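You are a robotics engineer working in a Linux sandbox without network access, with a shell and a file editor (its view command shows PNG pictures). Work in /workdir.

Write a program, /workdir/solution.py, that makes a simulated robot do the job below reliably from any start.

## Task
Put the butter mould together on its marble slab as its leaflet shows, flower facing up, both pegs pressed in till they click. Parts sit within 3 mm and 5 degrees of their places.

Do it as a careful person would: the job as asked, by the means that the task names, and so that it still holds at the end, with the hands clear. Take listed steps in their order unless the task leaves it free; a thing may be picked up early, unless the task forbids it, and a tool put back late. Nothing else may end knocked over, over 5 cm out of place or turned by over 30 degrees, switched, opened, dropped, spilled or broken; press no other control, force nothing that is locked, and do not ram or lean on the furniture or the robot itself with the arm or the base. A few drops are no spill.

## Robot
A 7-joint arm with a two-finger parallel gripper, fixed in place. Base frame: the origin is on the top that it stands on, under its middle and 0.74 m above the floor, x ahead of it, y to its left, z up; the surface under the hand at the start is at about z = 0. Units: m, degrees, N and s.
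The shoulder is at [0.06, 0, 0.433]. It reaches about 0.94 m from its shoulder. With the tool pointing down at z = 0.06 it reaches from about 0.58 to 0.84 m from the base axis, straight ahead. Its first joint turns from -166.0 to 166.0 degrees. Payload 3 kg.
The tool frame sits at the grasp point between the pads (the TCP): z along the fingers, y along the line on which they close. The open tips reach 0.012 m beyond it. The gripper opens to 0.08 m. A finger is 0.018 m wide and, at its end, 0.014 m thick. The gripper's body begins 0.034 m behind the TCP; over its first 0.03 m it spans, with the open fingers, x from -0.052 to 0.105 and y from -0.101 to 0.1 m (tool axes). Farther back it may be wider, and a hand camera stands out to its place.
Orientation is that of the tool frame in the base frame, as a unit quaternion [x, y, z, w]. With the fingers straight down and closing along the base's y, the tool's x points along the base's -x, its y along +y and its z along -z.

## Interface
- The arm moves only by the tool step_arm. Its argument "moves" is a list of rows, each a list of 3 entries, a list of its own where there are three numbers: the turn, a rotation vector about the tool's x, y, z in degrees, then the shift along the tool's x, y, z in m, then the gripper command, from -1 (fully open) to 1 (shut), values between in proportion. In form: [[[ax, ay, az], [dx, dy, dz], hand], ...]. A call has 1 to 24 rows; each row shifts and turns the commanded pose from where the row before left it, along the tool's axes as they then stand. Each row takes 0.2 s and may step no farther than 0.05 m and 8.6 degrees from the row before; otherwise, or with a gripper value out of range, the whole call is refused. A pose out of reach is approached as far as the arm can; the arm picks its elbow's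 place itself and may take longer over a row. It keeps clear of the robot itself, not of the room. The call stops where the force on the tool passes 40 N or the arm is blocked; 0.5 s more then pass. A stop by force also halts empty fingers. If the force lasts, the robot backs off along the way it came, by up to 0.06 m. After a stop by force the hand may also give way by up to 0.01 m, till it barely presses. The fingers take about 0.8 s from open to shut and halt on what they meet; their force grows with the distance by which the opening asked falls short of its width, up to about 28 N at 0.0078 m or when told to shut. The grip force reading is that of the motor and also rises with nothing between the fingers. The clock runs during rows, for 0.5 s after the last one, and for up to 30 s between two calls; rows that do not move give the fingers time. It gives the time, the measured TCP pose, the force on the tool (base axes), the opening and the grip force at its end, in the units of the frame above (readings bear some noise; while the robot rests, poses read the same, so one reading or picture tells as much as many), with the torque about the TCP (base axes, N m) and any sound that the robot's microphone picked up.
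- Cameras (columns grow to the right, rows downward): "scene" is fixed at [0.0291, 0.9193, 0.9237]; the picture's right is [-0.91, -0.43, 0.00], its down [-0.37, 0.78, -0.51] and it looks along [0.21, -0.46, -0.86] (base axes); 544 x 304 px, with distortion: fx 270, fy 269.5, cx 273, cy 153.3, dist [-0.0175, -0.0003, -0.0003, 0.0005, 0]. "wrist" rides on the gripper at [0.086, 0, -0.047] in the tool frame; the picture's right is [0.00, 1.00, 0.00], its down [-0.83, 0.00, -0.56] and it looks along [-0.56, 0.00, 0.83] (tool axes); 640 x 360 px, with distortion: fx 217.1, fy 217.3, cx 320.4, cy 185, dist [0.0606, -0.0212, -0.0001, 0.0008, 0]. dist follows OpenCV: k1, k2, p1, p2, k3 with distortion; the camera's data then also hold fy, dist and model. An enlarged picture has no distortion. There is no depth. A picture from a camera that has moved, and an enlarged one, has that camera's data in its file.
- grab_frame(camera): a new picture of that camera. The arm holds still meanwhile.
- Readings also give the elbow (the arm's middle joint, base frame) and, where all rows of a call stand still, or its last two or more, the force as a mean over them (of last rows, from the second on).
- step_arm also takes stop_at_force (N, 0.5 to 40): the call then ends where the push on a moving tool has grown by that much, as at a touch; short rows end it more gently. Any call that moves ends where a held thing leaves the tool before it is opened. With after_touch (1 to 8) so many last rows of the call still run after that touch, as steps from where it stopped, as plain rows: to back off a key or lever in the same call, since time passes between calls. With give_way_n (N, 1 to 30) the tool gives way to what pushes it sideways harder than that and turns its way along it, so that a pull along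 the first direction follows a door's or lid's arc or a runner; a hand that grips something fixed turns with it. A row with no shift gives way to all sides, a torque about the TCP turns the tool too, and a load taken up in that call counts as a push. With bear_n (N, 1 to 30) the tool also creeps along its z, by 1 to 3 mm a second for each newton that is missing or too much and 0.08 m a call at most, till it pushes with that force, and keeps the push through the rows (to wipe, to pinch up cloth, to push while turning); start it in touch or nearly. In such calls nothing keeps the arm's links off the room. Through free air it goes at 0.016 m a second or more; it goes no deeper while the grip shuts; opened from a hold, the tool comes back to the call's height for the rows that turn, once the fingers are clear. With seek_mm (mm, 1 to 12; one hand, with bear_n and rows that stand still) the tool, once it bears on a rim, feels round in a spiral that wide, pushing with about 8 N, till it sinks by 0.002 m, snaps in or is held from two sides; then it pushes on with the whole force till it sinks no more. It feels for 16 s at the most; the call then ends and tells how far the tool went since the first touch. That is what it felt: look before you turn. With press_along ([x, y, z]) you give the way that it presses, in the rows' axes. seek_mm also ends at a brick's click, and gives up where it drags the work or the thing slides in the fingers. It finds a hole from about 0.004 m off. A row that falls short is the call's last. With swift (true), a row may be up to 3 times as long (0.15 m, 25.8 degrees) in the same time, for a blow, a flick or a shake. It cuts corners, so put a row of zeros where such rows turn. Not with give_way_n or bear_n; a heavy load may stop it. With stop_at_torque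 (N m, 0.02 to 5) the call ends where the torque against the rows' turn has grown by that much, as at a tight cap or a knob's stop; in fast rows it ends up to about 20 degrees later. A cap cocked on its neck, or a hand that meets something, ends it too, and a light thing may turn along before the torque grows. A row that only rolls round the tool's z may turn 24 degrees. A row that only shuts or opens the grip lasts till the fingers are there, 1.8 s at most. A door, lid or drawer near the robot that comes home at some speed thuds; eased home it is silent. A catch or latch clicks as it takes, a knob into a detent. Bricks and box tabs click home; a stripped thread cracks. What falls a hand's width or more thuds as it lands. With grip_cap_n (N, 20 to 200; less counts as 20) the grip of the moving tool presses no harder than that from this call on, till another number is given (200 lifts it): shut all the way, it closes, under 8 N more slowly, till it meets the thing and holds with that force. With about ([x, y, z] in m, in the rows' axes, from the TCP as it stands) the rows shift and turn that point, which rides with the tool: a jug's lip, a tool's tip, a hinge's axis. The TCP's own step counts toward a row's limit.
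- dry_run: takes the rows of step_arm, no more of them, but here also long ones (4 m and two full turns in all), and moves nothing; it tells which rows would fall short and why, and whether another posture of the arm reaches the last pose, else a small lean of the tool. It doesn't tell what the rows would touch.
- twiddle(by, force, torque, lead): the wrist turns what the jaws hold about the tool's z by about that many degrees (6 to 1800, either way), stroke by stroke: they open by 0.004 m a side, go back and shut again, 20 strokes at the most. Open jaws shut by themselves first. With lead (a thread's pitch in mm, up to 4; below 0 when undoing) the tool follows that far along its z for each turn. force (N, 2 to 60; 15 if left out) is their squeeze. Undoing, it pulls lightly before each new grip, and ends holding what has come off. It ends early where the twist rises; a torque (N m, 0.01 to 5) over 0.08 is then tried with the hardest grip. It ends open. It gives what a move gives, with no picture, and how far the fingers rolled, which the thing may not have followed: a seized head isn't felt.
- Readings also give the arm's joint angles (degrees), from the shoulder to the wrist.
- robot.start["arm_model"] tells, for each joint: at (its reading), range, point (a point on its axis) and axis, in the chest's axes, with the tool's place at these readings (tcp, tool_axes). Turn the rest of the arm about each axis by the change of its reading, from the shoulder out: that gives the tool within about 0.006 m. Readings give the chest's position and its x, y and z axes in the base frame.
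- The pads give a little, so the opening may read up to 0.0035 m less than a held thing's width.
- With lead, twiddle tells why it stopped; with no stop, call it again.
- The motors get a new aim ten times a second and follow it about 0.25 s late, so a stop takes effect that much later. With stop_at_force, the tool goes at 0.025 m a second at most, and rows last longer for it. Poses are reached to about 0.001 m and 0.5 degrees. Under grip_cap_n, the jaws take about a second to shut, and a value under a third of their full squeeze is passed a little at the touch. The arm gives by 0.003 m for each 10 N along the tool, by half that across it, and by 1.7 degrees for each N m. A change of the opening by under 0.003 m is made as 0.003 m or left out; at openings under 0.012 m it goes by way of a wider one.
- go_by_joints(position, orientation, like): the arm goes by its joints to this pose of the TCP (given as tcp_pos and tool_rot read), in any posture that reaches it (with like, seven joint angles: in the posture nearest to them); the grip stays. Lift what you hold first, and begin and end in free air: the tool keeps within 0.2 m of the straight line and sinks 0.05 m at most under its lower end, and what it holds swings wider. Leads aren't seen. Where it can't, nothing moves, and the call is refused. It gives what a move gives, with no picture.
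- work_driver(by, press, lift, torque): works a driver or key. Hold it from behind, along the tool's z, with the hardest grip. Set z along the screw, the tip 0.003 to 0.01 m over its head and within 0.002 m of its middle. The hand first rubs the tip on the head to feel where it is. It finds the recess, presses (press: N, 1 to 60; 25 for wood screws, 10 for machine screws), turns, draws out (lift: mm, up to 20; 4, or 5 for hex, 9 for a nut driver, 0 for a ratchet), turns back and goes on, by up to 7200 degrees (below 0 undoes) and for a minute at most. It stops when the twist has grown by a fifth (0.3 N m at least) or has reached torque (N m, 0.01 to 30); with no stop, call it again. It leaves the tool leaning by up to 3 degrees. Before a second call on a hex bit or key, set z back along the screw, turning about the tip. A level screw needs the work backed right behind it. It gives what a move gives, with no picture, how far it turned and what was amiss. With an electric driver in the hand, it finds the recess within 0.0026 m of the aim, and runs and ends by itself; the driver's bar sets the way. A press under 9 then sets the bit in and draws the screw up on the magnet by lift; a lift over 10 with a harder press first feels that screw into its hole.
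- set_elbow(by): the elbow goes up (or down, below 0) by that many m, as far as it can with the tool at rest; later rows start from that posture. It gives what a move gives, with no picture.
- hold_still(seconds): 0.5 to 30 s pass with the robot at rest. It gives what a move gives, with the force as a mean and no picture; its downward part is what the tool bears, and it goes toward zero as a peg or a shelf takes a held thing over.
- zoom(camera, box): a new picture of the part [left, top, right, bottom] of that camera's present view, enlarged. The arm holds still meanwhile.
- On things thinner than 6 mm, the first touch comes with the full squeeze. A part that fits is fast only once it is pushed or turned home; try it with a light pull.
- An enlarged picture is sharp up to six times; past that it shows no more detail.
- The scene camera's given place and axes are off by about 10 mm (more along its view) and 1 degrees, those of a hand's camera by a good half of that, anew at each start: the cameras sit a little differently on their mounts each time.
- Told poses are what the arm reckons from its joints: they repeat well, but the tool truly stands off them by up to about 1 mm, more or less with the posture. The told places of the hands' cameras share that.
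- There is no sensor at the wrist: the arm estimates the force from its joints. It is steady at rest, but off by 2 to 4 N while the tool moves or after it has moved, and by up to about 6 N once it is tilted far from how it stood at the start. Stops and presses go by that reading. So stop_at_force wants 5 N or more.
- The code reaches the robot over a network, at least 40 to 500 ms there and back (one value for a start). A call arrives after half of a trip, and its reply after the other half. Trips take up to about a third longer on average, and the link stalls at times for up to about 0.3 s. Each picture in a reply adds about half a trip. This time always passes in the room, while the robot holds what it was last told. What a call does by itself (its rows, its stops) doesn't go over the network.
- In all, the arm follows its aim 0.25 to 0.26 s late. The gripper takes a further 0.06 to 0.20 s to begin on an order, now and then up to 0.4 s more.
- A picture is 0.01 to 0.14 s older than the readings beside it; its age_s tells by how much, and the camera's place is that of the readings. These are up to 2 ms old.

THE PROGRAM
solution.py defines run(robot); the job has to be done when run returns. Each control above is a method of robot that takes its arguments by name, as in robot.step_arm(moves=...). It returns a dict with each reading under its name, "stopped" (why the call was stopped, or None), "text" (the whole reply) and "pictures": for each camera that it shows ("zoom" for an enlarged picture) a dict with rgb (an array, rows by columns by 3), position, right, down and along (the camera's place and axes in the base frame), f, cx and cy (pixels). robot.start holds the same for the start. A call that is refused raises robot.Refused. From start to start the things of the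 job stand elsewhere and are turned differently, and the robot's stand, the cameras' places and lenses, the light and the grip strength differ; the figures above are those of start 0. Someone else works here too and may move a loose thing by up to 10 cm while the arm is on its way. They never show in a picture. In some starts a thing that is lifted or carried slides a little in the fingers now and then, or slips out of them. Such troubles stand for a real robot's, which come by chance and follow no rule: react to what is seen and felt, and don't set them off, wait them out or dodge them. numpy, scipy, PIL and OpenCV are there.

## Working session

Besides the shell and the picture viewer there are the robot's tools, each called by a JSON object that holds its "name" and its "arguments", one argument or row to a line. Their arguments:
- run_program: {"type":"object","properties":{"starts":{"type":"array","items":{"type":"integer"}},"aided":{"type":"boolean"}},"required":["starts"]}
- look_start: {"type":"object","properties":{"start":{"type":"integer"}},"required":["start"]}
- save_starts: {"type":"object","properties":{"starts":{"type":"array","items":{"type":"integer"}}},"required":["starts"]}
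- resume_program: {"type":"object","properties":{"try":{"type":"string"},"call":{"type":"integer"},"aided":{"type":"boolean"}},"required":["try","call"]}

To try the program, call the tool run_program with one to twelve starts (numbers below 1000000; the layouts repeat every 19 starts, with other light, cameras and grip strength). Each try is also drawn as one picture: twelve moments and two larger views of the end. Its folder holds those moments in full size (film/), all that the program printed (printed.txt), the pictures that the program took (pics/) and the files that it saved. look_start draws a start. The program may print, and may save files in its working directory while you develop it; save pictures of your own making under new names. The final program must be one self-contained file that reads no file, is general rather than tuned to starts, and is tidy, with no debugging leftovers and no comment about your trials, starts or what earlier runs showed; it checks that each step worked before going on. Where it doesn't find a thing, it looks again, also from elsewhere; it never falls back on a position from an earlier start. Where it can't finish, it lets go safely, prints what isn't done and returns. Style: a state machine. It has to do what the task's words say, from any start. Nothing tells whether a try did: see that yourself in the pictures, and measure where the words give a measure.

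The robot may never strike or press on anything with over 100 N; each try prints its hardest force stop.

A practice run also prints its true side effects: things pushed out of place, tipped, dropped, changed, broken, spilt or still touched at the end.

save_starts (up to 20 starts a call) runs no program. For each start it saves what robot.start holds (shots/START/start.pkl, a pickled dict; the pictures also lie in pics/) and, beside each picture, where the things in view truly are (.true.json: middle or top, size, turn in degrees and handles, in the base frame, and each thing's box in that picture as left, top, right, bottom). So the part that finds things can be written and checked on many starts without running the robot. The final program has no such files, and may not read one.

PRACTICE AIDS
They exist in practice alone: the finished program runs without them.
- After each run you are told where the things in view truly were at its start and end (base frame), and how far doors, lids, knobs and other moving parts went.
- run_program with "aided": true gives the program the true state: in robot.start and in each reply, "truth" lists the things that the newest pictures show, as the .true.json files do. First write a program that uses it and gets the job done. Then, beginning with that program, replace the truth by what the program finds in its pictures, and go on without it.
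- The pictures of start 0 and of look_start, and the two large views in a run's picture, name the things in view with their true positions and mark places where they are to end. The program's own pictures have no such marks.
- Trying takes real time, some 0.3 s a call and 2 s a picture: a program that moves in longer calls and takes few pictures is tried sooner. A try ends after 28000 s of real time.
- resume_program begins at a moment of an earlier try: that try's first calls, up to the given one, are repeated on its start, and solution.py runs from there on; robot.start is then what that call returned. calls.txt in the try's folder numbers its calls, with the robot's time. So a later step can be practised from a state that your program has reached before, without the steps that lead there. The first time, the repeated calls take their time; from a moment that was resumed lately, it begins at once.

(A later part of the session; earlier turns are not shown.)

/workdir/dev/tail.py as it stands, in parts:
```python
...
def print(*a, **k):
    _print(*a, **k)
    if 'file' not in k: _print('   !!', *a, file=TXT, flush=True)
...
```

View /workdir/runs/039_start175/film.png

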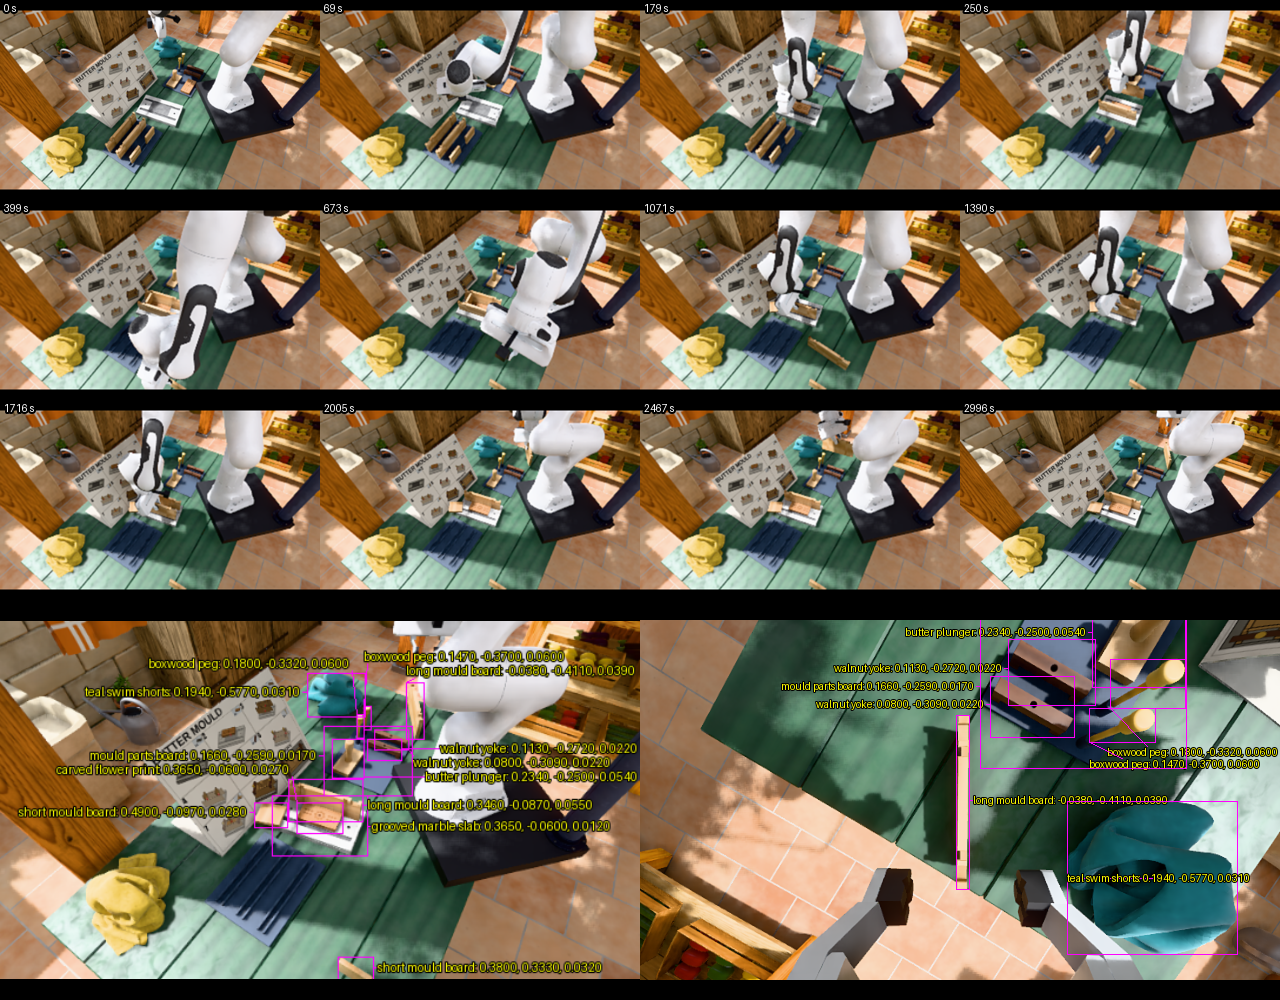

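```bash
cd /workdir && ls runs/039_start175/pics | grep png | sed -n 1,75p | tr '\n' ' '; echo; cat dev/sm.sh; wc -l src/*.py; cat src/h_job.py
```

```text
000_scene.png 000_wrist.png 004_wrist.png 007_wrist.png 009_wrist.png 012_wrist.png 015_wrist.png 017_wrist.png 020_wrist.png 024_zoom.png 027_zoom.png 029_zoom.png 033_zoom.png 035_zoom.png 038_zoom.png 040_zoom.png 043_zoom.png 045_zoom.png 049_zoom.png 051_zoom.png 054_zoom.png 062_zoom.png 073_wrist.png 074_zoom.png 077_wrist.png 078_zoom.png 082_zoom.png 087_zoom.png 096_wrist.png 097_zoom.png 099_wrist.png 1000_wrist.png 1001_zoom.png 1003_wrist.png 1004_zoom.png 1009_wrist.png 100_zoom.png 1010_zoom.png 1012_wrist.png 1013_zoom.png 1015_wrist.png 1016_zoom.png 1018_wrist.png 1019_zoom.png 1021_wrist.png 1022_zoom.png 1024_wrist.png 1025_zoom.png 1028_wrist.png 1029_zoom.png 1034_wrist.png 1035_zoom.png 1037_wrist.png 1038_zoom.png 103_wrist.png 1040_wrist.png 1041_zoom.png 1043_wrist.png 1044_zoom.png 1046_wrist.png 1047_zoom.png 1049_wrist.png 104_zoom.png 1050_zoom.png 1052_wrist.png 1053_zoom.png 1060_zoom.png 1062_zoom.png 1064_zoom.png 1073_zoom.png 1083_wrist.png 1084_zoom.png 1087_wrist.png 1088_zoom.png 108_zoom.png 
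#!/bin/bash
# sm.sh RUN FROM TO [width]: log between call numbers, without listings
/workdir/dev/lg.sh $1 400 | awk -v a=$2 -v b=$3 '/^[A-Z_]+ #/{n=substr($2,2)+0} n>=a&&n<=b' | sed 's/ real=[0-9]*//; s/ slab [-0-9. ]*yaw [-0-9.]* tilt [0-9.]*//; s/heard=None //; s/step_arm stopped=//; s/\. / /g; s/\.\]/]/g' | grep -v '^\(RELEASE\|VERIFY\|CHOOSE\|BRING\|GRIP\)' | cut -c1-${4:-170}
   254 src/a_base.py
   279 src/b_shapes.py
   114 src/c_arm.py
   319 src/d_vision.py
   238 src/d_vision_find.py
   112 src/e_route.py
   255 src/f_scene.py
   242 src/g_plan.py
   515 src/h_job.py
  2328 total


# ------------------------------------------------------------------------------------------ job

# So many setbacks are borne with no further part in place, and so many misses at a part before it is shifted.
MOST_SETBACKS, MOST_MISSES = 40, 3
SEEN = .5
PLACE_TOLERANCE = np.array([2.5, 3.])
# For each try at putting a part in, how far the aim is shifted along the camera's sight and across it.
NUDGES = (0, 0), (0, 0), (1.1, 0), (-1.1, 0), (0, .9), (0, -.9)
# How a part may come to stand wrongly at its place: a board leans, a yoke rides on one leg.
MISPLACEMENTS = {**dict.fromkeys((LONG_BOARD, SHORT_BOARD), [spin(angle * X) for angle in (-7, 7)]),
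                 YOKE: [shift(2 * side, 0, 5.5) @ spin(8.5 * side * Y) for side in (-1, 1)]}


class Job:
    """The state machine. Each state is a method that returns the next state."""

    def __init__(self, robot):
        self.robot, self.arm, self.eye, self.scene = robot, Arm(robot), Eye(), Scene()
        self.random = np.random.default_rng(0)
        self.wide = View(robot.start['pictures']['wrist'], fingers(self.arm.opening), self.eye)
        self.views, self.leads, self.shunned = [], [], []
        self.transfer, self.calibrated = None, False
        self.setbacks = self.misses = self.sweeps = self.tries = self.most_placed = 0

    def run(self):
        state = self.survey
        while state and self.setbacks < MOST_SETBACKS:
            try:
                state = state()
            except (Trouble, self.robot.Refused, ValueError, IndexError, cv2.error) as trouble:
                print(f'{state.__name__}: {trouble}')
                self.setbacks += 1
                state = self.recover(trouble)
        self.wind_up()

    def recover(self, trouble):
        """The state that gets the job going again."""
        if isinstance(trouble, SlabLost) or not self.calibrated:
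            return self.survey
        if self.transfer and not isinstance(trouble, Slipped):
            self.shunned.append((self.transfer.goal if self.arm.loaded else self.transfer.part).pose @ self.transfer.hold)
        if isinstance(trouble, Upset):
            self.leads = [self.arm.pose[:3, 3]]
            at_mould = self.scene.filled and np.linalg.norm((self.leads[0] - self.scene.slab.centre)[:2]) < 180
            return self.inspect if at_mould else self.choose
        return self.inspect if isinstance(trouble, Stuck) else self.choose

    def wind_up(self):
        """Sets down what may still be in the fingers, takes the hand clear and tells what is not done."""
        arm = self.arm
        if arm.loaded:
            with suppress(Trouble, self.robot.Refused):
                self.put_aside()
                self.go(self.above_goal(30))
        with suppress(Trouble, self.robot.Refused):
            if arm.loaded:
                arm.feel_to(shift(z=-arm.pose[2, 3]) @ arm.pose, 7)
                self.let_go()
            arm.move(shift(z=max(0, 240 - arm.aim[2, 3])) @ arm.aim)
        for place in self.scene.empty:
            print(f'not done: a {place.shape.name} is not in its place')
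        for place in self.scene.unpressed:
            print(f'not done: a {place.shape.name} is not pressed home')

    # ------------------------------------------------------------------------- moving and looking

    @property
    def held(self):
        """The part in the fingers, as a list of one or none."""
        return [Thing(self.transfer.part.shape, self.arm.pose @ inverse(self.transfer.hold))] if self.arm.loaded else []

    def with_held(self, boxes):
        """Some boxes of the tool together with those of the part that it holds."""
        return sum((part.boxes.moved(inverse(self.arm.pose)) for part in self.held), boxes)

    @property
    def hand(self):
        return self.with_held(hand_boxes(self.arm.opening))

    def open_jaws(self, tool, spares, part=None):
        """Opens the jaws by the most of these spares for which there is room as they come to a part or leave it."""
        way, obstacles = np.array([tool @ shift(z=-back) for back in (0, 20, 40)]), self.scene.obstacles(part)
        openings = np.minimum(self.transfer.width + np.array([*spares, LEAST_SPARE]), FULL_OPENING)
        gaps = np.array([fingers(opening).clearance(way, obstacles).min() for opening in openings])
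        self.arm.set_jaws(max(openings[gaps > np.clip(gaps[-1] - .5, .5, 3)], default=openings[-1]))

    def go(self, tool, *ways):
        """Rises till the hand is clear, goes over by the joints and comes down to the end of the first way from a pose.

        The arm then stands so that it can go straight to that pose, and on by any of the ways.
        """
        arm, hand, obstacles = self.arm, self.hand, self.scene.obstacles()
        stations, cost = posture(tool, ways)
        if np.isinf(cost):
            raise NoWay('a pose is out of reach')
        goal, last = (shift(*ways[0]) @ tool, stations[1]) if ways else (tool, stations[0])
        for room in (MARGIN, MARGIN, 2 * MARGIN, 3 * MARGIN):
            with suppress(NoWay):
                arm.move(lifted(arm.aim, arm.joints, hand, obstacles, room)[0])
            above, high = lifted(goal, last, hand, obstacles, room)
            if hand.clearance(np.linspace(goal, above, 12), obstacles).min() < 0:
                break
            with suppress(NoWay):
                for joints in route(arm.joints, high, hand, obstacles, self.random):
                    arm.take_posture(joints)
                return arm.move(goal)
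        raise NoWay('there is no clear way for the arm')

    def picture(self, points=None, show_held=False):
        """A picture of the hand's camera at rest, enlarged round some points if they are given."""
        time.sleep(.35)
        if points is None:
            picture = self.robot.grab_frame(camera='wrist')['pictures']['wrist']
        else:
            picture = self.robot.zoom(camera='wrist', box=self.wide.box_round(points, self.arm.pose))['pictures']['zoom']
        in_the_way = fingers(self.arm.opening)
        view = View(picture, in_the_way if show_held else self.with_held(in_the_way), self.eye)
        self.arm.pose = view.tool
        return view

    def look_from(self, poses, points=None):
        views = []
        for pose in poses:
            with suppress(NoWay):
                self.go(pose)
                views.append(self.picture(points))
        if not views:
            raise NoWay('there is no place to look from')
        return views

    def look_round(self, spot, radius, distances):
        """Enlarged pictures of the surroundings of a spot, from several sides."""
        rim = np.array([spot + radius * towards(angle) for angle in range(0, 360, 30)])
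        obstacles = sum(self.scene.fences, self.scene.obstacles())
        return self.look_from(viewpoints(spot, distances, self.arm.joints, self.hand, obstacles, self.random), rim)

    def sweep(self):
        """Wide pictures from high over the table, from other places each time."""
        self.sweeps += 1
        angles = np.arange(-84, 85, 28) + 14 * (self.sweeps % 3 - 1)
        stops = zip(angles, itertools.cycle([(380, 30), (540, 25)][::(-1) ** self.sweeps]))
        poses = [hand_pose(SHOULDER * (1, 1, 0) + reach * towards(angle) + 400 * Z, angle, pitch)
                 for angle, (reach, pitch) in stops]
        return self.look_from(poses[::-1] if azimuth(self.arm.pose[:3, 3]) > 0 else poses)

    # ------------------------------------------------------------------------------------ finding

    def survey(self):
        """Looks over the whole table for the slab."""
        self.views = self.sweep()
        self.scene.find_slab(self.views)
        return self.inspect if self.calibrated else self.calibrate

    def calibrate(self):
        """Learns from the slab how the camera truly sits, and maps the table."""
        scene, slab = self.scene, self.scene.slab
        near = self.look_round(slab.centre, 150, (440, 440, 440))
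        self.eye.mount = np.eye(4)
        self.eye.mount, slab.pose = first_mount(slab, near, [])
        if self.eye.calibrate(slab, near, [], (4, 2.5)) > SEEN * .7:
            scene.find_fixtures(self.views + near)
            scene.map_table(self.views)
            near += self.look_round(slab.centre, 130, (280, 280, 200))
            self.calibrated = self.eye.calibrate(slab, near + self.views, scene.around(), (3, 2, 1.5)) > SEEN
        if not self.calibrated:
            raise SlabLost('the slab does not fit its pictures')
        self.leads, self.views = scene.wood_spots(self.views), []
        return self.search

    def search(self):
        """Looks closely at the next place that may hold missing parts."""
        scene = self.scene
        if not self.leads:
            self.setbacks += 4
            views = self.sweep()
            scene.find_fixtures(views)
            self.leads = scene.wood_spots(views)
        if not self.leads:
            raise Trouble(f'no {scene.missing[0].name} was found')
        spot = self.leads.pop(0) * (1, 1, 0) + 40 * Z
        scene.find_parts(self.look_round(spot, 190, (360, 360, 360)), spot, thorough=self.setbacks > 0)
        if not scene.missing:
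            self.leads = []
        return self.search if scene.missing and (self.leads or self.sweeps < 2) else self.choose

    # ------------------------------------------------------------------------------------- taking

    def candidates(self):
        """The parts of which one has to be moved next: what lies on the slab, else those of the present step."""
        scene = self.scene
        return self.held or scene.uncovered(scene.litter or [part for part in scene.loose if part.shape is scene.empty[0].shape])

    def goals_for(self, part):
        """A part goes to the mould if it is its turn and nothing lies in the way there; else it is put aside."""
        scene = self.scene
        if part.shape is scene.empty[0].shape and all(other is part for other in scene.litter):
            return seat_goals(scene, scene.next_places)
        return rest_goals(scene, part)

    def plan(self, parts, aside=()):
        """The easiest transfer of one of these parts, as if some others were not there. None if there is no way."""
        scene, plans, held = self.scene, [], self.transfer if self.arm.loaded else None
        for regrip, part in itertools.product((False, True), parts):
            goals = self.goals_for(part)
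            if goals and not (regrip and (not goals[0].place or any(plan.cost < 8 for plan in plans))):
                rests = rest_goals(scene, part) if regrip else []
                plans += filter(None, [plan_transfer([part], goals, rests, scene.obstacles(part, *aside), self.shunned, held)])
        return min(plans, key=lambda plan: plan.cost, default=None)

    def choose(self):
        """Plans how to bring a part to its place for the next step of the leaflet."""
        scene, loaded = self.scene, self.arm.loaded
        if scene.unpressed and not loaded:
            return self.press
        if not scene.empty:
            return self.inspect
        if not loaded and (self.leads or not self.candidates()):
            return self.search
        transfer = self.plan(self.candidates()) if self.misses < MOST_MISSES else None
        self.tries, self.misses = 0, self.misses + (not loaded)
        if not transfer:
            return self.put_aside if loaded else self.make_room
        self.transfer = transfer
        return self.bring if loaded else self.approach

    def put_aside(self):
        """Plans to set the part in the fingers down on a free spot: steadily if that can be done, else as low as can be."""
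        scene, part = self.scene, self.held[0]
        self.setbacks += 4
        for stances in (None, *([pose] for pose in leaning_stances(part, self.arm.pose[:3, 1]))):
            transfer = plan_transfer([part], rest_goals(scene, part, stances), [], scene.obstacles(), self.shunned, self.transfer)
            if transfer:
                self.transfer, self.leads = transfer, [transfer.goal.pose[:3, 3]]
                return self.bring
        raise NoWay(f'there is no way to put the {part.shape.name} down')

    def make_room(self):
        """For a part that cannot be taken, plans to put a neighbour aside or to drag the part to a better place."""
        scene, parts = self.scene, self.candidates()
        self.setbacks, self.misses = self.setbacks + 1, 0
        for count, part in itertools.product(range(4), parts):
            goals, aside = self.goals_for(part), scene.neighbours(part)[:count]
            if len(aside) < count or not goals:
                continue
            rests = rest_goals(scene, part) if goals[0].place else []
            self.transfer = ((aside and self.plan([part], aside))
                             or plan_drag(part, goals, rests, scene.obstacles(part, *aside), self.shunned))
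            if self.transfer and aside:
                self.transfer = self.plan(aside[-1:]) or self.plan(aside)
            if self.transfer:
                return self.approach
        self.setbacks += 3
        for part in parts:
            self.transfer = plan_nudge(part, scene.obstacles(part), self.random)
            if self.transfer:
                return self.approach
        self.leads = [part.centre for part in parts]
        raise NoWay(f'there is no way to take the {parts[0].shape.name}')

    def approach(self):
        """Goes up to the part and checks that it still stands as it did."""
        scene, transfer, part = self.scene, self.transfer, self.transfer.part
        tool = part.pose @ transfer.hold
        if transfer.width:
            self.open_jaws(tool, (TAKING_SPARE, 15), part)
            self.go(tool, *ways_off(tool, 50)[::-1])
        else:
            self.arm.set_jaws(0)
            self.go(tool, 40 * Z, (transfer.goal.pose - part.pose)[:3, 3])
        views = [self.picture(part.surroundings)]
        found, fit = examine(part, views, scene.things(part), np.array([4, 4, 1, 1, 1, 3]))
        found = settled(found, views, scene.things(part))
        far, angle = misfit(part.shape, found.pose, part.pose)
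        if part.shape is PRINT and found.support > SEEN + .2 and far < 6 and angle > 150:
            part.pose = found.pose
            raise Trouble('seen from close by, the flower print lies the other way up')
        if fit.support < SEEN or max(far, angle) > 6:
            scene.loose.remove(part)
            self.leads.insert(0, part.centre)
            raise Trouble(f'the {part.shape.name} is not where it was')
        part.pose = found.pose
        return self.grip if transfer.width else self.drag

    def drag(self):
        """Bears on the part with the shut fingertips and draws it along."""
        arm, transfer, part = self.arm, self.transfer, self.transfer.part
        tool = part.pose @ transfer.hold
        self.leads = [transfer.goal.pose[:3, 3]]
        arm.move(shift(z=15) @ tool)
        arm.feel_to(shift(z=-5) @ tool, 6, 2)
        arm.aim = arm.pose
        end = shift(*(transfer.goal.pose - part.pose)[:2, 3]) @ arm.aim
        arm.follow([arm.aim] * 5 + [end], 5, bear_n=9, press_along=(-arm.aim[2, :3]).tolist())
        arm.move(shift(z=40) @ arm.pose)
        return self.search

    def grip(self):
        """Takes the part. The force readings drift as the arm moves, so a first stop on the way does not count."""
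        arm, transfer = self.arm, self.transfer
        part, tool = transfer.part, transfer.part.pose @ transfer.hold
        arm.move(tool @ shift(z=-STAND_OFF))
        if not arm.reaches(tool):
            raise NoWay(f'the {part.shape.name} is out of reach')
        opening = arm.opening
        if any(arm.feel_to(tool, 9, 5) < 3 for _ in range(2)):
            arm.set_jaws(0)
            arm.loaded = abs(arm.opening + .6 - transfer.width) < 3.5
        if not arm.loaded:
            arm.set_jaws(opening)
            arm.move(tool @ shift(z=-STAND_OFF), 15)
            self.leads = [part.centre]
            raise Trouble(f'the fingers did not close squarely on the {part.shape.name}')
        self.scene.loose.remove(part)
        arm.clicked, self.misses = False, 0
        return self.bring

    # ------------------------------------------------------------------------------------ placing

    def above_goal(self, height):
        """The pose of the tool that holds the part so high over its goal."""
        tool = self.transfer.goal.pose @ self.transfer.hold
        across = unit(tool[:3, 1] * (1, 1, 0))
        return shift(*np.dot(NUDGES[self.tries], [np.cross(across, Z), across]) + height * Z) @ tool

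    def bring(self):
        goal = self.transfer.goal
        self.go(self.above_goal(0), *ways_off(self.above_goal(0), goal.hover + 15))
        if not self.arm.reaches(self.above_goal(0)):
            raise NoWay(f'the place for the {self.transfer.part.shape.name} is out of reach')
        return self.align if goal.place else self.put_down

    def measure(self):
        """Finds how the part sits in the fingers and where the mould stands; tells the doubt about the latter.

        A long board goes into the slab itself, so for it the play of the other parts must not count.
        """
        scene, transfer, part = self.scene, self.transfer, self.held[0]
        both = np.concatenate([carry(pose, part.shape.corners) for pose in (part.pose, scene.in_place(transfer.goal.place).pose)])
        views = [self.picture(None, True), self.picture(both, True)]
        part, turn = self.held[0], 4 if part.shape is PLUNGER else .7
        for doubt in ((3, 1, 3, .7, 4, turn), (9, 1, 9, 1.5, 12, turn)):
            in_hand = locate([part], views, scene.things(), self.arm.pose, np.array(doubt))
            if in_hand.support > SEEN + .1:
                break
        if in_hand.support < SEEN * .7:
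            raise Trouble(f'the {part.shape.name} cannot be made out in the fingers')
        part.pose = in_hand.motion @ part.pose
        if part.shape is PEG:
            part = leaned(part, self.picture(part.pose[None, :3, 3], True))
        transfer.hold = inverse(part.pose) @ self.arm.pose
        for view in views:
            view.hand += Boxes(part.boxes.poses, part.boxes.halves + 3)
        seat, scene.slab.pose = inverse(scene.slab.pose) @ transfer.goal.pose, level(scene.slab.pose)
        mould = scene.mould()
        for other in mould[1:]:
            other.slack = part.shape is LONG_BOARD
        fit = locate(mould, views, scene.around(), shift(*scene.slab.centre), np.array([2, 2, 1.5, .2, .2, .5]))
        if fit.support < SEEN:
            raise Stuck('the mould does not look as it should')
        scene.slab.pose = fit.motion @ scene.slab.pose
        transfer.goal.pose = scene.slab.pose @ seat
        return fit.doubt[:2].max()

    def look_past(self):
        """Measures from one side, where the part in the fingers does not hide the ends of the slab."""
        arm, here = self.arm, self.arm.aim
        sides = np.array([shift(*way * unit(here[:3, 1] * (1, 1, 0))) @ here for way in (50, -50)])
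        for pose, room in zip(sides, self.hand.clearance(sides, self.scene.obstacles())):
            if room > 6 and arm.reaches(pose):
                arm.move(pose, 12)
                self.measure()
                return arm.move(here, 12)

    def align(self):
        """Brings the part down to the rim of its place, gate by gate, by looking at both."""
        arm, transfer, gates = self.arm, self.transfer, self.transfer.goal.gates
        for look in range(3 + 2 * len(gates)):
            before = transfer.hold
            doubt = self.measure()
            if max(apart(before, transfer.hold)) > 7:
                self.setbacks += 1
                return self.choose
            if doubt > .15 and not look:
                self.look_past()
            gate = self.above_goal(gates[0])
            if np.linalg.norm((gate - arm.pose)[:3, 3] * (1, 1, .3)) < .7 + .12 * look and apart(arm.pose, gate)[1] < .8:
                gates.pop(0)
                if not gates:
                    break
            arm.feel_to(self.above_goal(gates[0]), 9, 5)
        return self.insert

    def insert(self):
        """Lowers the part into its place. A peg needs a firm push once it is in its hole."""
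        arm, goal = self.arm, self.transfer.goal
        if goal.place.shape is PEG:
            entered = arm.feel_to(self.above_goal(goal.hover - 25), 8) < 4 and arm.feel_to(self.above_goal(-2), 30) < 20
        else:
            beyond, slack = (0, 1) if goal.drop else (1.5, 4)
            end = self.above_goal(-beyond)
            entered = arm.feel_to(end, 9) < slack or not arm.stopped
            if not entered:
                arm.aim = arm.pose
                entered = arm.feel_to(shift(z=end[2, 3] - arm.pose[2, 3]) @ arm.pose, 9) < slack or not arm.stopped
        if entered:
            return self.release
        arm.follow([self.above_goal(goal.hover)], 10)
        self.tries = (self.tries + 1) % len(NUDGES)
        if self.tries:
            return self.align
        self.setbacks += 1
        raise Stuck(f'the {goal.place.shape.name} does not go into its place')

    def let_go(self):
        """Opens the jaws and draws them back."""
        arm = self.arm
        arm.loaded = False
        self.open_jaws(arm.pose, (36, 27, 18))
        with suppress(NoWay):
            arm.follow([arm.aim @ shift(z=-STAND_OFF)], 12)

    def put_down(self):
        """Sets the part on the table, to be taken anew."""
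        self.arm.feel_to(self.above_goal(-10), 7)
        self.scene.loose += self.held
        self.setbacks += 1
        self.let_go()
        return self.choose

    def release(self):
        scene, place = self.scene, self.transfer.goal.place
        self.let_go()
        scene.filled.append(place)
        if place.shape is PEG:
            scene.unpressed.append(place)
        if len(scene.filled) > self.most_placed:
            self.most_placed, self.setbacks = len(scene.filled), min(self.setbacks, 1)
        return self.verify

    def press(self):
        """Presses a peg in with the shut fingertips till it clicks."""
        arm, scene, place = self.arm, self.scene, self.scene.unpressed[0]
        arm.set_jaws(0)
        if arm.opening > 3:
            arm.set_jaws(FULL_OPENING / 2)
            raise Upset('something was still between the fingers')
        tool = fingertips_on(carry(scene.in_place(place).pose, PEG.size * Z), scene.obstacles())
        if tool is None:
            self.setbacks += 4
            raise Stuck('the fingertips cannot get to the peg')
        self.go(tool, 32 * Z)
        for aside in (0 * X, *(1.5 * towards(angle) for angle in (0, 180, 90, 270))):
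            arm.feel_to(shift(*aside - 15 * Z) @ tool, *((39, 4) if aside.any() else (36, 2)))
            height = (arm.pose - tool)[2, 3]
            arm.follow([shift(z=35) @ tool], 15)
            if arm.clicked:
                scene.unpressed.remove(place)
                return self.choose
            if height < 2.5:
                break
        self.setbacks += 3
        raise Stuck('the peg does not click')

    # ----------------------------------------------------------------------------------- checking

    def astray(self, place, views):
        """The part of a place as the pictures show it, if they show that it is not in that place.

        A peg that has not been pressed yet may stand proud.
        """
        scene, raised = self.scene, place in self.scene.unpressed
        part, others = scene.in_place(place), scene.mould(place) + scene.around()
        _, in_place = examine(part, views, others, np.array([1, 1, .5, .5, .5, 1]), refine)
        steps = [np.eye(4), *([shift(z=8), shift(z=14)] if raised else MISPLACEMENTS.get(part.shape, ()))]
        doubt = np.array([2, 2, 2 + raised, 1.5, 1.5, 2])
        fits = [examine(Thing(part.shape, part.pose @ step), views, others, doubt) for step in steps]
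        found, fit = max(fits, key=lambda pair: pair[1].evidence)
        found.pose[2, 3] += max(0, part.centre[2] - found.centre[2])
        off = np.array(misfit(part.shape, found.pose, part.pose))
        gone = fit.support < SEEN + .05 if raised else in_place.evidence < -4 and fit.support < SEEN + .25
        shifted = (off > PLACE_TOLERANCE + (20 * raised, 0)).any() and fit.evidence > 1.1 * max(0, in_place.evidence) + 12
        return found if gone or shifted else None

    def verify(self):
        """Checks from where the hand is that the part has stayed in its place, and its neighbours in theirs."""
        scene = self.scene
        view = self.picture(scene.in_place(self.transfer.goal.place).surroundings)
        in_order = all(scene.locked(place) or not self.astray(place, [view]) for place in scene.filled[::-1])
        return self.choose if in_order else self.inspect

    def inspect(self):
        """Checks from several sides where the slab is, and that all that was put on it is in its place."""
        scene = self.scene
        views = self.look_round(scene.slab.centre + 40 * Z, 140, (280, 280, 280))
        slab, fit = examine(scene.slab, views, scene.mould()[1:] + scene.around(), np.array([4, 4, 1, .2, .2, 2]))
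        if fit.support < SEEN:
            raise SlabLost('the slab is not where it was')
        scene.slab = slab
        for place in scene.filled[::-1]:
            part = None if scene.locked(place) else self.astray(place, views)
            if part:
                print(f'inspect: a {place.shape.name} is not in its place')
                self.setbacks += 2
                scene.vacate(place)
                scene.loose.append(part)
                if part.support < SEEN + .2:
                    self.leads = [part.centre]
                break
        return self.choose if scene.empty or scene.unpressed else None


def run(robot):
    Job(robot).run()
```

```bash
cd /workdir && python - <<'E'
import glob,re
from PIL import Image, ImageDraw
fs=sorted(glob.glob('runs/039_start175/pics/*.png'),key=lambda f:int(re.findall(r'/(\d+)_',f)[-1]))
sel=[f for f in fs if 73<=int(re.findall(r'/(\d+)_',f)[-1])<=250 and 'zoom' in f]
print([f.split('/')[-1] for f in sel])
W,H=400,225
for k in range(0,len(sel),20):
    s=sel[k:k+20]
    m=Image.new('RGB',(W*4,H*5))
    for i,f in enumerate(s):
        im=Image.open(f).convert('RGB'); im.thumbnail((W,H)); d=ImageDraw.Draw(im); d.text((3,3),f.split('/')[-1],fill=(255,255,0)); m.paste(im,((i%4)*W,(i//4)*H))
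    m.save(f'/tmp/m175_{k//20}.png')
E
```

```text
['074_zoom.png', '078_zoom.png', '082_zoom.png', '087_zoom.png', '097_zoom.png', '100_zoom.png', '104_zoom.png', '108_zoom.png', '113_zoom.png', '123_zoom.png', '127_zoom.png', '132_zoom.png', '135_zoom.png', '140_zoom.png', '143_zoom.png', '154_zoom.png', '157_zoom.png', '163_zoom.png', '167_zoom.png', '178_zoom.png', '181_zoom.png', '187_zoom.png', '192_zoom.png', '195_zoom.png', '198_zoom.png', '204_zoom.png', '209_zoom.png', '211_zoom.png', '213_zoom.png', '216_zoom.png', '226_zoom.png', '232_zoom.png', '234_zoom.png', '236_zoom.png', '239_zoom.png', '241_zoom.png', '243_zoom.png']
```

View /tmp/m175_0.png

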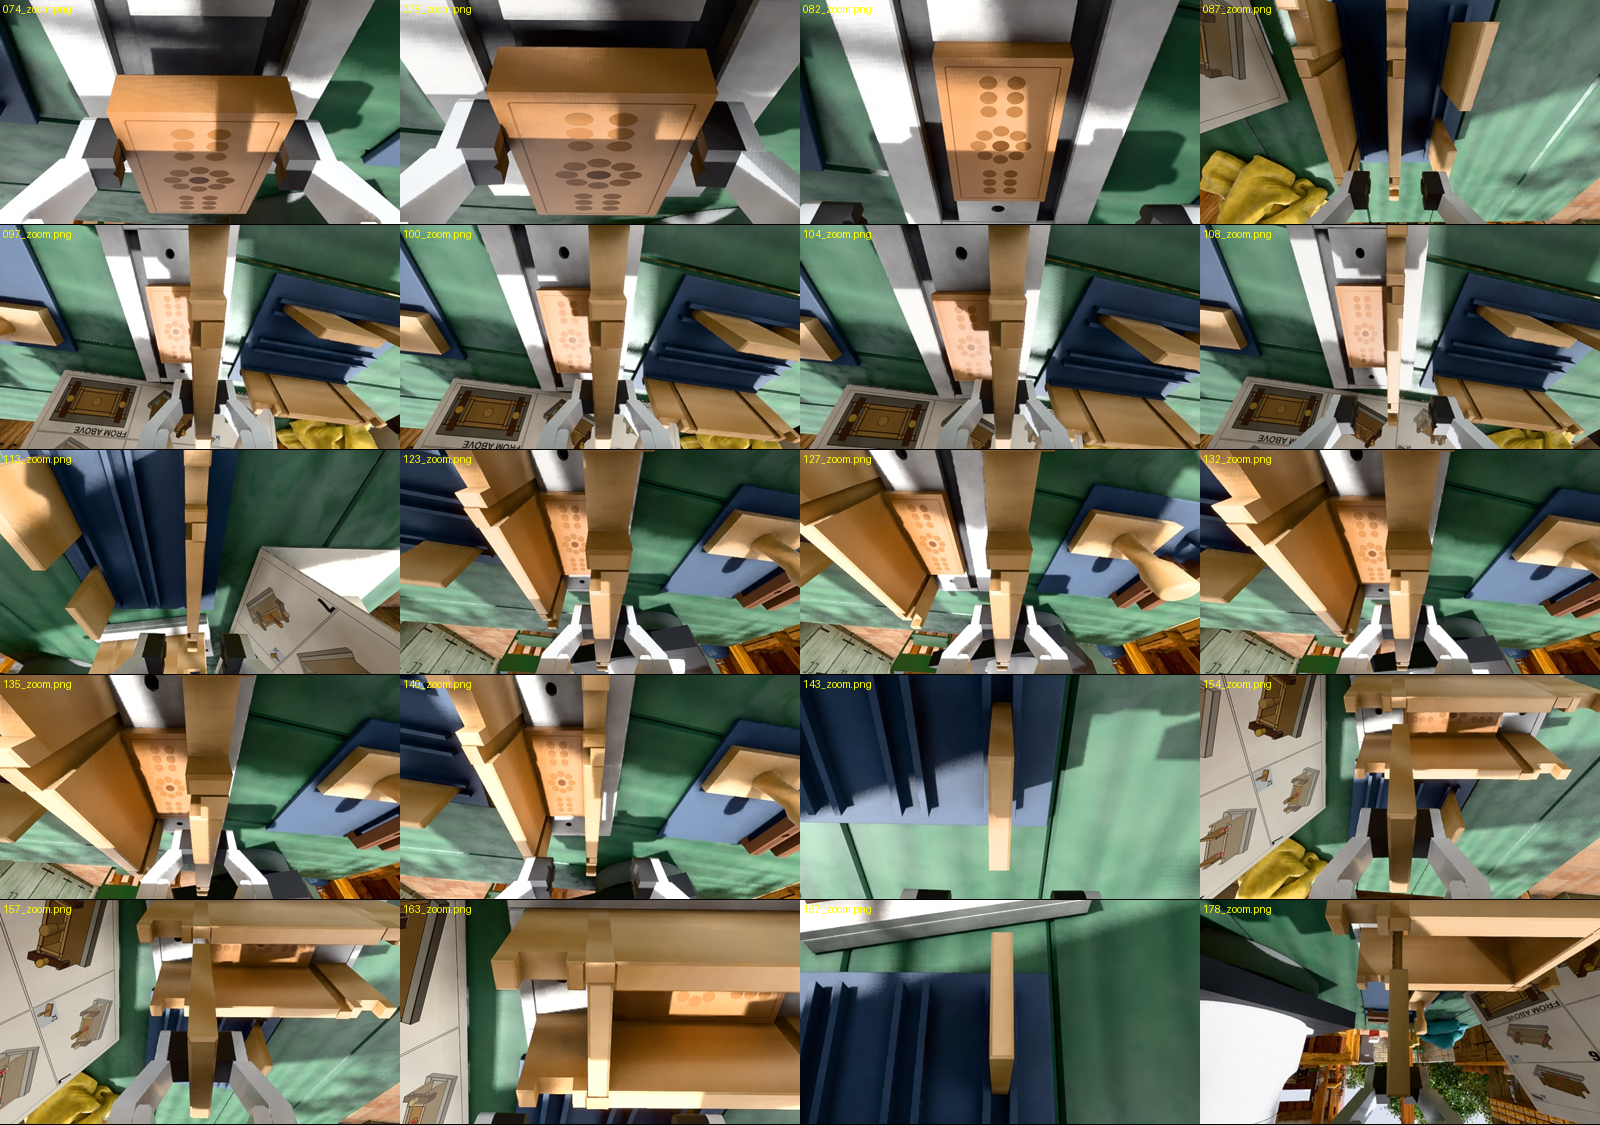

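View /tmp/m175_1.png

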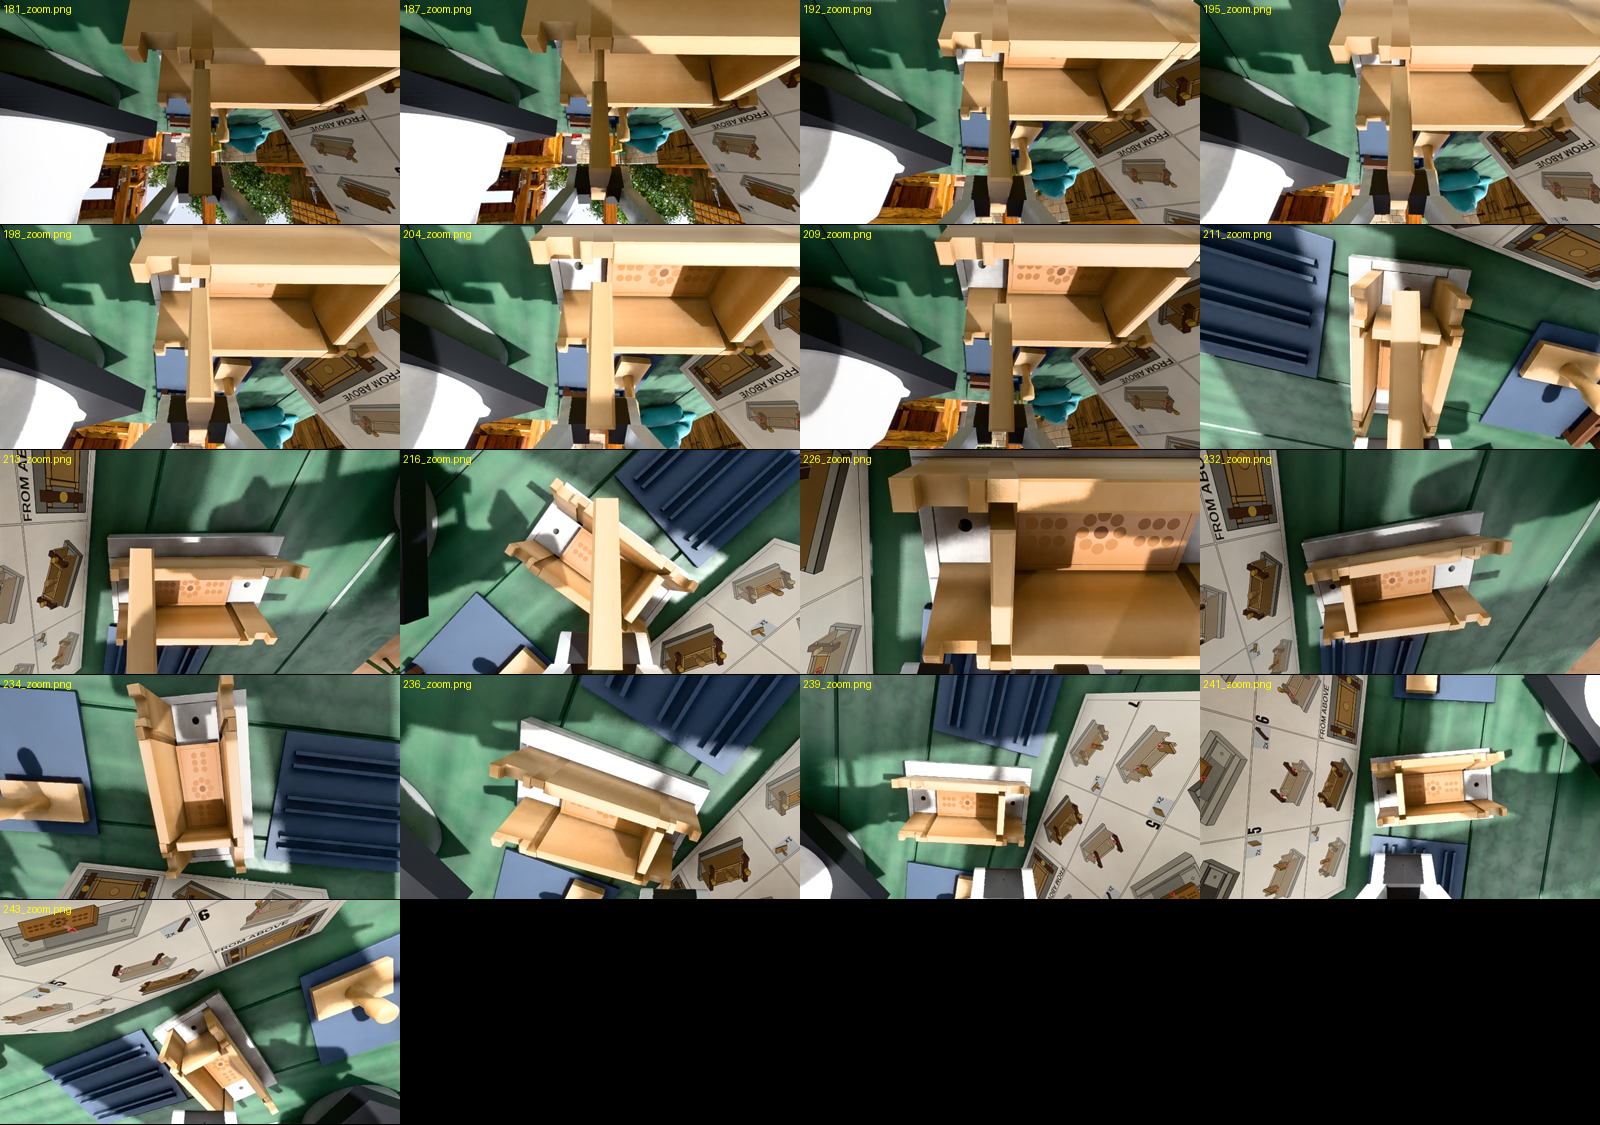

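```bash
cd /workdir && python - <<'E'
from PIL import Image, ImageDraw
names=['140','163','209','211','226','234','239','241']
m=Image.new('RGB',(1600,1800))
for i,n in enumerate(names):
    im=Image.open(f'runs/039_start175/pics/{n}_zoom.png').convert('RGB'); print(im.size); im=im.resize((800,450),Image.LANCZOS); ImageDraw.Draw(im).text((3,3),n,fill=(255,255,0)); m.paste(im,((i%2)*800,(i//2)*450))
m.save('/tmp/m175_b.png')
E
cat src/b_shapes.py | sed -n 1,140p; cat dev/mock.py | head -60
```

```text
(640, 358)
(640, 358)
(640, 358)
(640, 358)
(640, 358)
(640, 358)
(640, 358)
(640, 358)


# ---------------------------------------------------------------------------------------- boxes

@dataclass
class Boxes:
    """Boxes in space, each with a pose and three half sizes."""
    poses: np.ndarray
    halves: np.ndarray

    @staticmethod
    def around(corner_sets):
        low = np.array([corners.min(0) for corners in corner_sets])
        high = np.array([corners.max(0) for corners in corner_sets])
        return Boxes(np.array([shift(*middle) for middle in (low + high) / 2]), (high - low) / 2)

    def __add__(self, other):
        return Boxes(np.concatenate([self.poses, other.poses]), np.concatenate([self.halves, other.halves]))

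    def moved(self, pose):
        return Boxes(pose @ self.poses, self.halves)

    def planes(self):
        normals = np.concatenate([self.poses[:, :3, :3], -self.poses[:, :3, :3]], 2).transpose(0, 2, 1)
        depths = np.einsum('nkj,nj->nk', normals, self.poses[:, :3, 3]) + np.tile(self.halves, 2)
        return np.concatenate([normals, -depths[..., None]], 2)

    def clearance(self, carriers, others, limit=30.):
        """For each pose that carries these boxes, the gap to the other boxes, told up to a limit."""
        poses = carriers[:, None] @ self.poses
        extent = (np.abs(poses[..., :3, :3]) * self.halves[:, None]).sum(-1)
        other_extent = (np.abs(others.poses[:, :3, :3]) * others.halves[:, None]).sum(-1)
        low, high = (poses[..., :3, 3] - extent).min((0, 1), initial=1e9), (poses[..., :3, 3] + extent).max((0, 1), initial=-1e9)
        about = (np.abs(others.poses[:, :3, 3] - (low + high) / 2) < (high - low) / 2 + other_extent + limit).all(1)
        others, other_extent = Boxes(others.poses[about], others.halves[about]), other_extent[about]
        near = np.ones(poses.shape[:2] + (len(others.poses),), bool)
        for axis in range(3):
            near &= (np.abs(poses[..., axis, 3, None] - others.poses[:, axis, 3])
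                     < extent[..., axis, None] + other_extent[:, axis] + limit)
        carrier, own, other = np.nonzero(near)
        a, b = poses[carrier, own], others.poses[other]
        turn = a[:, :3, :3].transpose(0, 2, 1) @ b[:, :3, :3]
        offset = np.einsum('nji,nj->ni', a[:, :3, :3], b[:, :3, 3] - a[:, :3, 3])
        edges = turn.transpose(0, 2, 1)
        axes = np.concatenate([np.broadcast_to(np.eye(3), edges.shape), edges]
                              + [unit(np.cross(axis, edges) + 1e-6) for axis in (X, Y, Z)], 1)
        gap = (np.abs(axes @ offset[..., None]) - np.abs(axes) @ self.halves[own, :, None]
               - np.abs(axes @ turn) @ others.halves[other, :, None])
        least = np.full(len(carriers), limit)
        np.minimum.at(least, carrier, gap[..., 0].max(1, initial=-np.inf))
        return least


def block(x, y, z, chamfer=0.):
    """The corners of a box with a chamfered top; x and y are half widths or spans."""
    x, y = (sorted(span) if np.ndim(span) else (-span, span) for span in (x, y))
    levels = (0, z[0]), (0, z[1] - chamfer), (chamfer, z[1])
    return np.array([(a, b, height) for inset, height in levels
                     for a in (x[0] + inset, x[1] - inset) for b in (y[0] + inset, y[1] - inset)], float)


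def pillar(radius, z):
    """Boxes that together make an upright eight-sided prism."""
    plank = Boxes.around([block(radius, radius * math.tan(math.pi / 8), z)])
    return sum((plank.moved(spin(angle * Z)) for angle in (45, 90, 135)), plank)


def lathe(*profile, x=0., y=0.):
    """The corners of a round, convex body with this profile of (radius, height)."""
    return np.array([radius * towards(angle) + (x, y, height)
                     for radius, height in profile for angle in range(9, 360, 18)])


def mirrored(*bodies, axis=X):
    return [corners * (1 - flip * axis) for corners in bodies for flip in (0, 2)]


# --------------------------------------------------------------------------------------- shapes

def spaced(points, count):
    """An even choice of at most so many points."""
    return points[np.random.default_rng(0).permutation(len(points))[:count]]


class Shape:
    """A kind of thing: convex bodies, the lines drawn on them, and how it may be taken and put.

    Gates are the heights over its place at which a part is about to pass something closely; drops are
    the heights at which it may be let go.
    """

    def __init__(self, name, colour, bodies, drawing=(), symmetry=2, reversible=False, pinches=(), gates=(), drops=(0.,)):
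        self.name, self.colour, self.pinches, self.gates, self.drops = name, colour, pinches, gates, drops
        self.round = symmetry > 2
        self.corners = np.concatenate(bodies)
        ends = [np.eye(4), shift(z=self.corners[:, 2].max()) @ spin(180 * X)][:1 + reversible]
        self.symmetries = np.array([spin(360 / symmetry * i * Z) @ end for end in ends for i in range(symmetry)])
        self.boxes = Boxes.around(bodies)
        hulls = [ConvexHull(corners) for corners in bodies]
        self.planes = [np.unique(hull.equations.round(6), axis=0) for hull in hulls]
        self.size = np.ptp(self.corners, axis=0)
        self.volume = sum(hull.volume for hull in hulls)
        self.sample_volume()
        self.sample_edges(hulls, drawing)

    def depth(self, points):
        """How far points are outside the shape; inside it is below 0."""
        return np.min([(points @ planes[:, :3].T + planes[:, 3]).max(-1) for planes in self.planes], 0)

    def sample_volume(self):
        rind = max(4., self.size.max() / 25)
        low, high = self.corners.min(0) - 2.5 * rind, self.corners.max(0) + 2.5 * rind
        points = np.random.default_rng(0).uniform(low, high, (12000, 3))
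        depth = self.depth(points)
        self.centre = (self.symmetries @ np.append(points[depth < 0].mean(0), 1)).mean(0)[:3]
        self.core = points[depth < -1][:100]
        self.rind = points[(depth > rind) & (depth < 2.5 * rind)]
        self.skin = points[np.abs(depth + .7) < .7][:150]
        self.outwards = unit(np.transpose([self.depth(self.skin + .1 * axis) - self.depth(self.skin) for axis in (X, Y, Z)]))

    def sample_edges(self, hulls, drawing):
        """Points along all edges. A sharp edge shows as a line, any other only as a silhouette."""
        lines = [(loop[i - 1], loop[i], Z, Z, (True, False, 0)) for loop in drawing for i in range(len(loop))]
        for hull in hulls:
            turned = len(hull.points) > 24
            for face, neighbours in enumerate(hull.neighbors):
                for other in neighbours[neighbours > face]:
                    normals = hull.equations[[face, other], :3]
                    fold = normals[0] @ normals[1]
                    if fold < .9999:
                        ends = hull.points[np.intersect1d(hull.simplices[face], hull.simplices[other])]
                        lines.append((*ends, *normals, (fold < .4 or not turned, True, turned)))
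        start, end, first, second, kind = np.array(lines, float).transpose(1, 0, 2)
        self.pitch = max(.8, self.size.max() / 200)
        counts = np.maximum(1, np.linalg.norm(end - start, axis=1) / self.pitch).astype(int)
        line = np.repeat(np.arange(len(lines)), counts)
        share = np.concatenate([(np.arange(count) + .5) / count for count in counts])
        points = start[line] + share[:, None] * (end - start)[line]
        along, first, second = unit(end - start)[line], first[line], second[line]
        sharp, folded, turned = kind[line].T > 0
"""Runs dev solution.py from a saved state against a kinematic mock (no pictures)."""
import os,sys,pickle,numpy as np
os.chdir('/tmp/mock');sys.path.insert(0,'/workdir');sys.dont_write_bytecode=True
import solution as S
from scipy.spatial.transform import Rotation
name,n=sys.argv[1],int(sys.argv[2])
st,data=pickle.load(open(f'/workdir/runs/{name}/states.pkl','rb'))[n];a,b=S.thaw(data)
class R:
    class Refused(Exception): pass
    start={'pictures':{'wrist':{'rgb':np.zeros((2,2,3),'u1')}}}
    pose=b['pose'].copy();w=b['opening'];q=b['joints']
    def reply(s): return dict(t=0,tcp_pos=((s.pose[:3,3]-b['offset'])/1e3).tolist(),tool_rot=Rotation.from_matrix(s.pose[:3,:3]).as_quat().tolist(),gripper_width=s.w/1e3,stopped=None,text='',**{'joint angles':s.q})
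    def step_arm(s,moves,**k):
        for t,d,g in moves: s.pose=s.pose@S.shift(*np.multiply(d,1e3))@S.spin(t)
        s.w=max((1-g)*40,j.transfer.width-.6 if S.SPY.state in ('grip','bring') else 0)
        s.q=S.postures(s.pose)[0][0];return s.reply()
    def dry_run(s,moves): return {'text':'fine'}
    def go_by_joints(s,position,orientation,like): s.q=np.array(like);s.pose=S.link_frames(s.q[None])[-1][0];return s.reply()
    def zoom(s,**k): raise SystemError('picture wanted')
    grab_frame=zoom
S.SPY=S.Spy(R());j=S.Job.__new__(S.Job);j.misses=j.most_placed=0;vars(j).update(a);j.robot=S.SPY;j.arm=S.Arm.__new__(S.Arm);vars(j.arm).update(b);j.arm.robot=S.SPY;j.arm.clicked=False;S.SPY.job=j
class W:
    def box_round(s,*a): return [0,0,1,1]
j.wide=W();S.DROPS=10;j.survey=getattr(j,sys.argv[3] if len(sys.argv)>3 else st)
if len(sys.argv)>3: j.leads=[];j.setbacks=0
try: j.run()
except SystemError as e: print(e)
print(open('log.txt').read())
```

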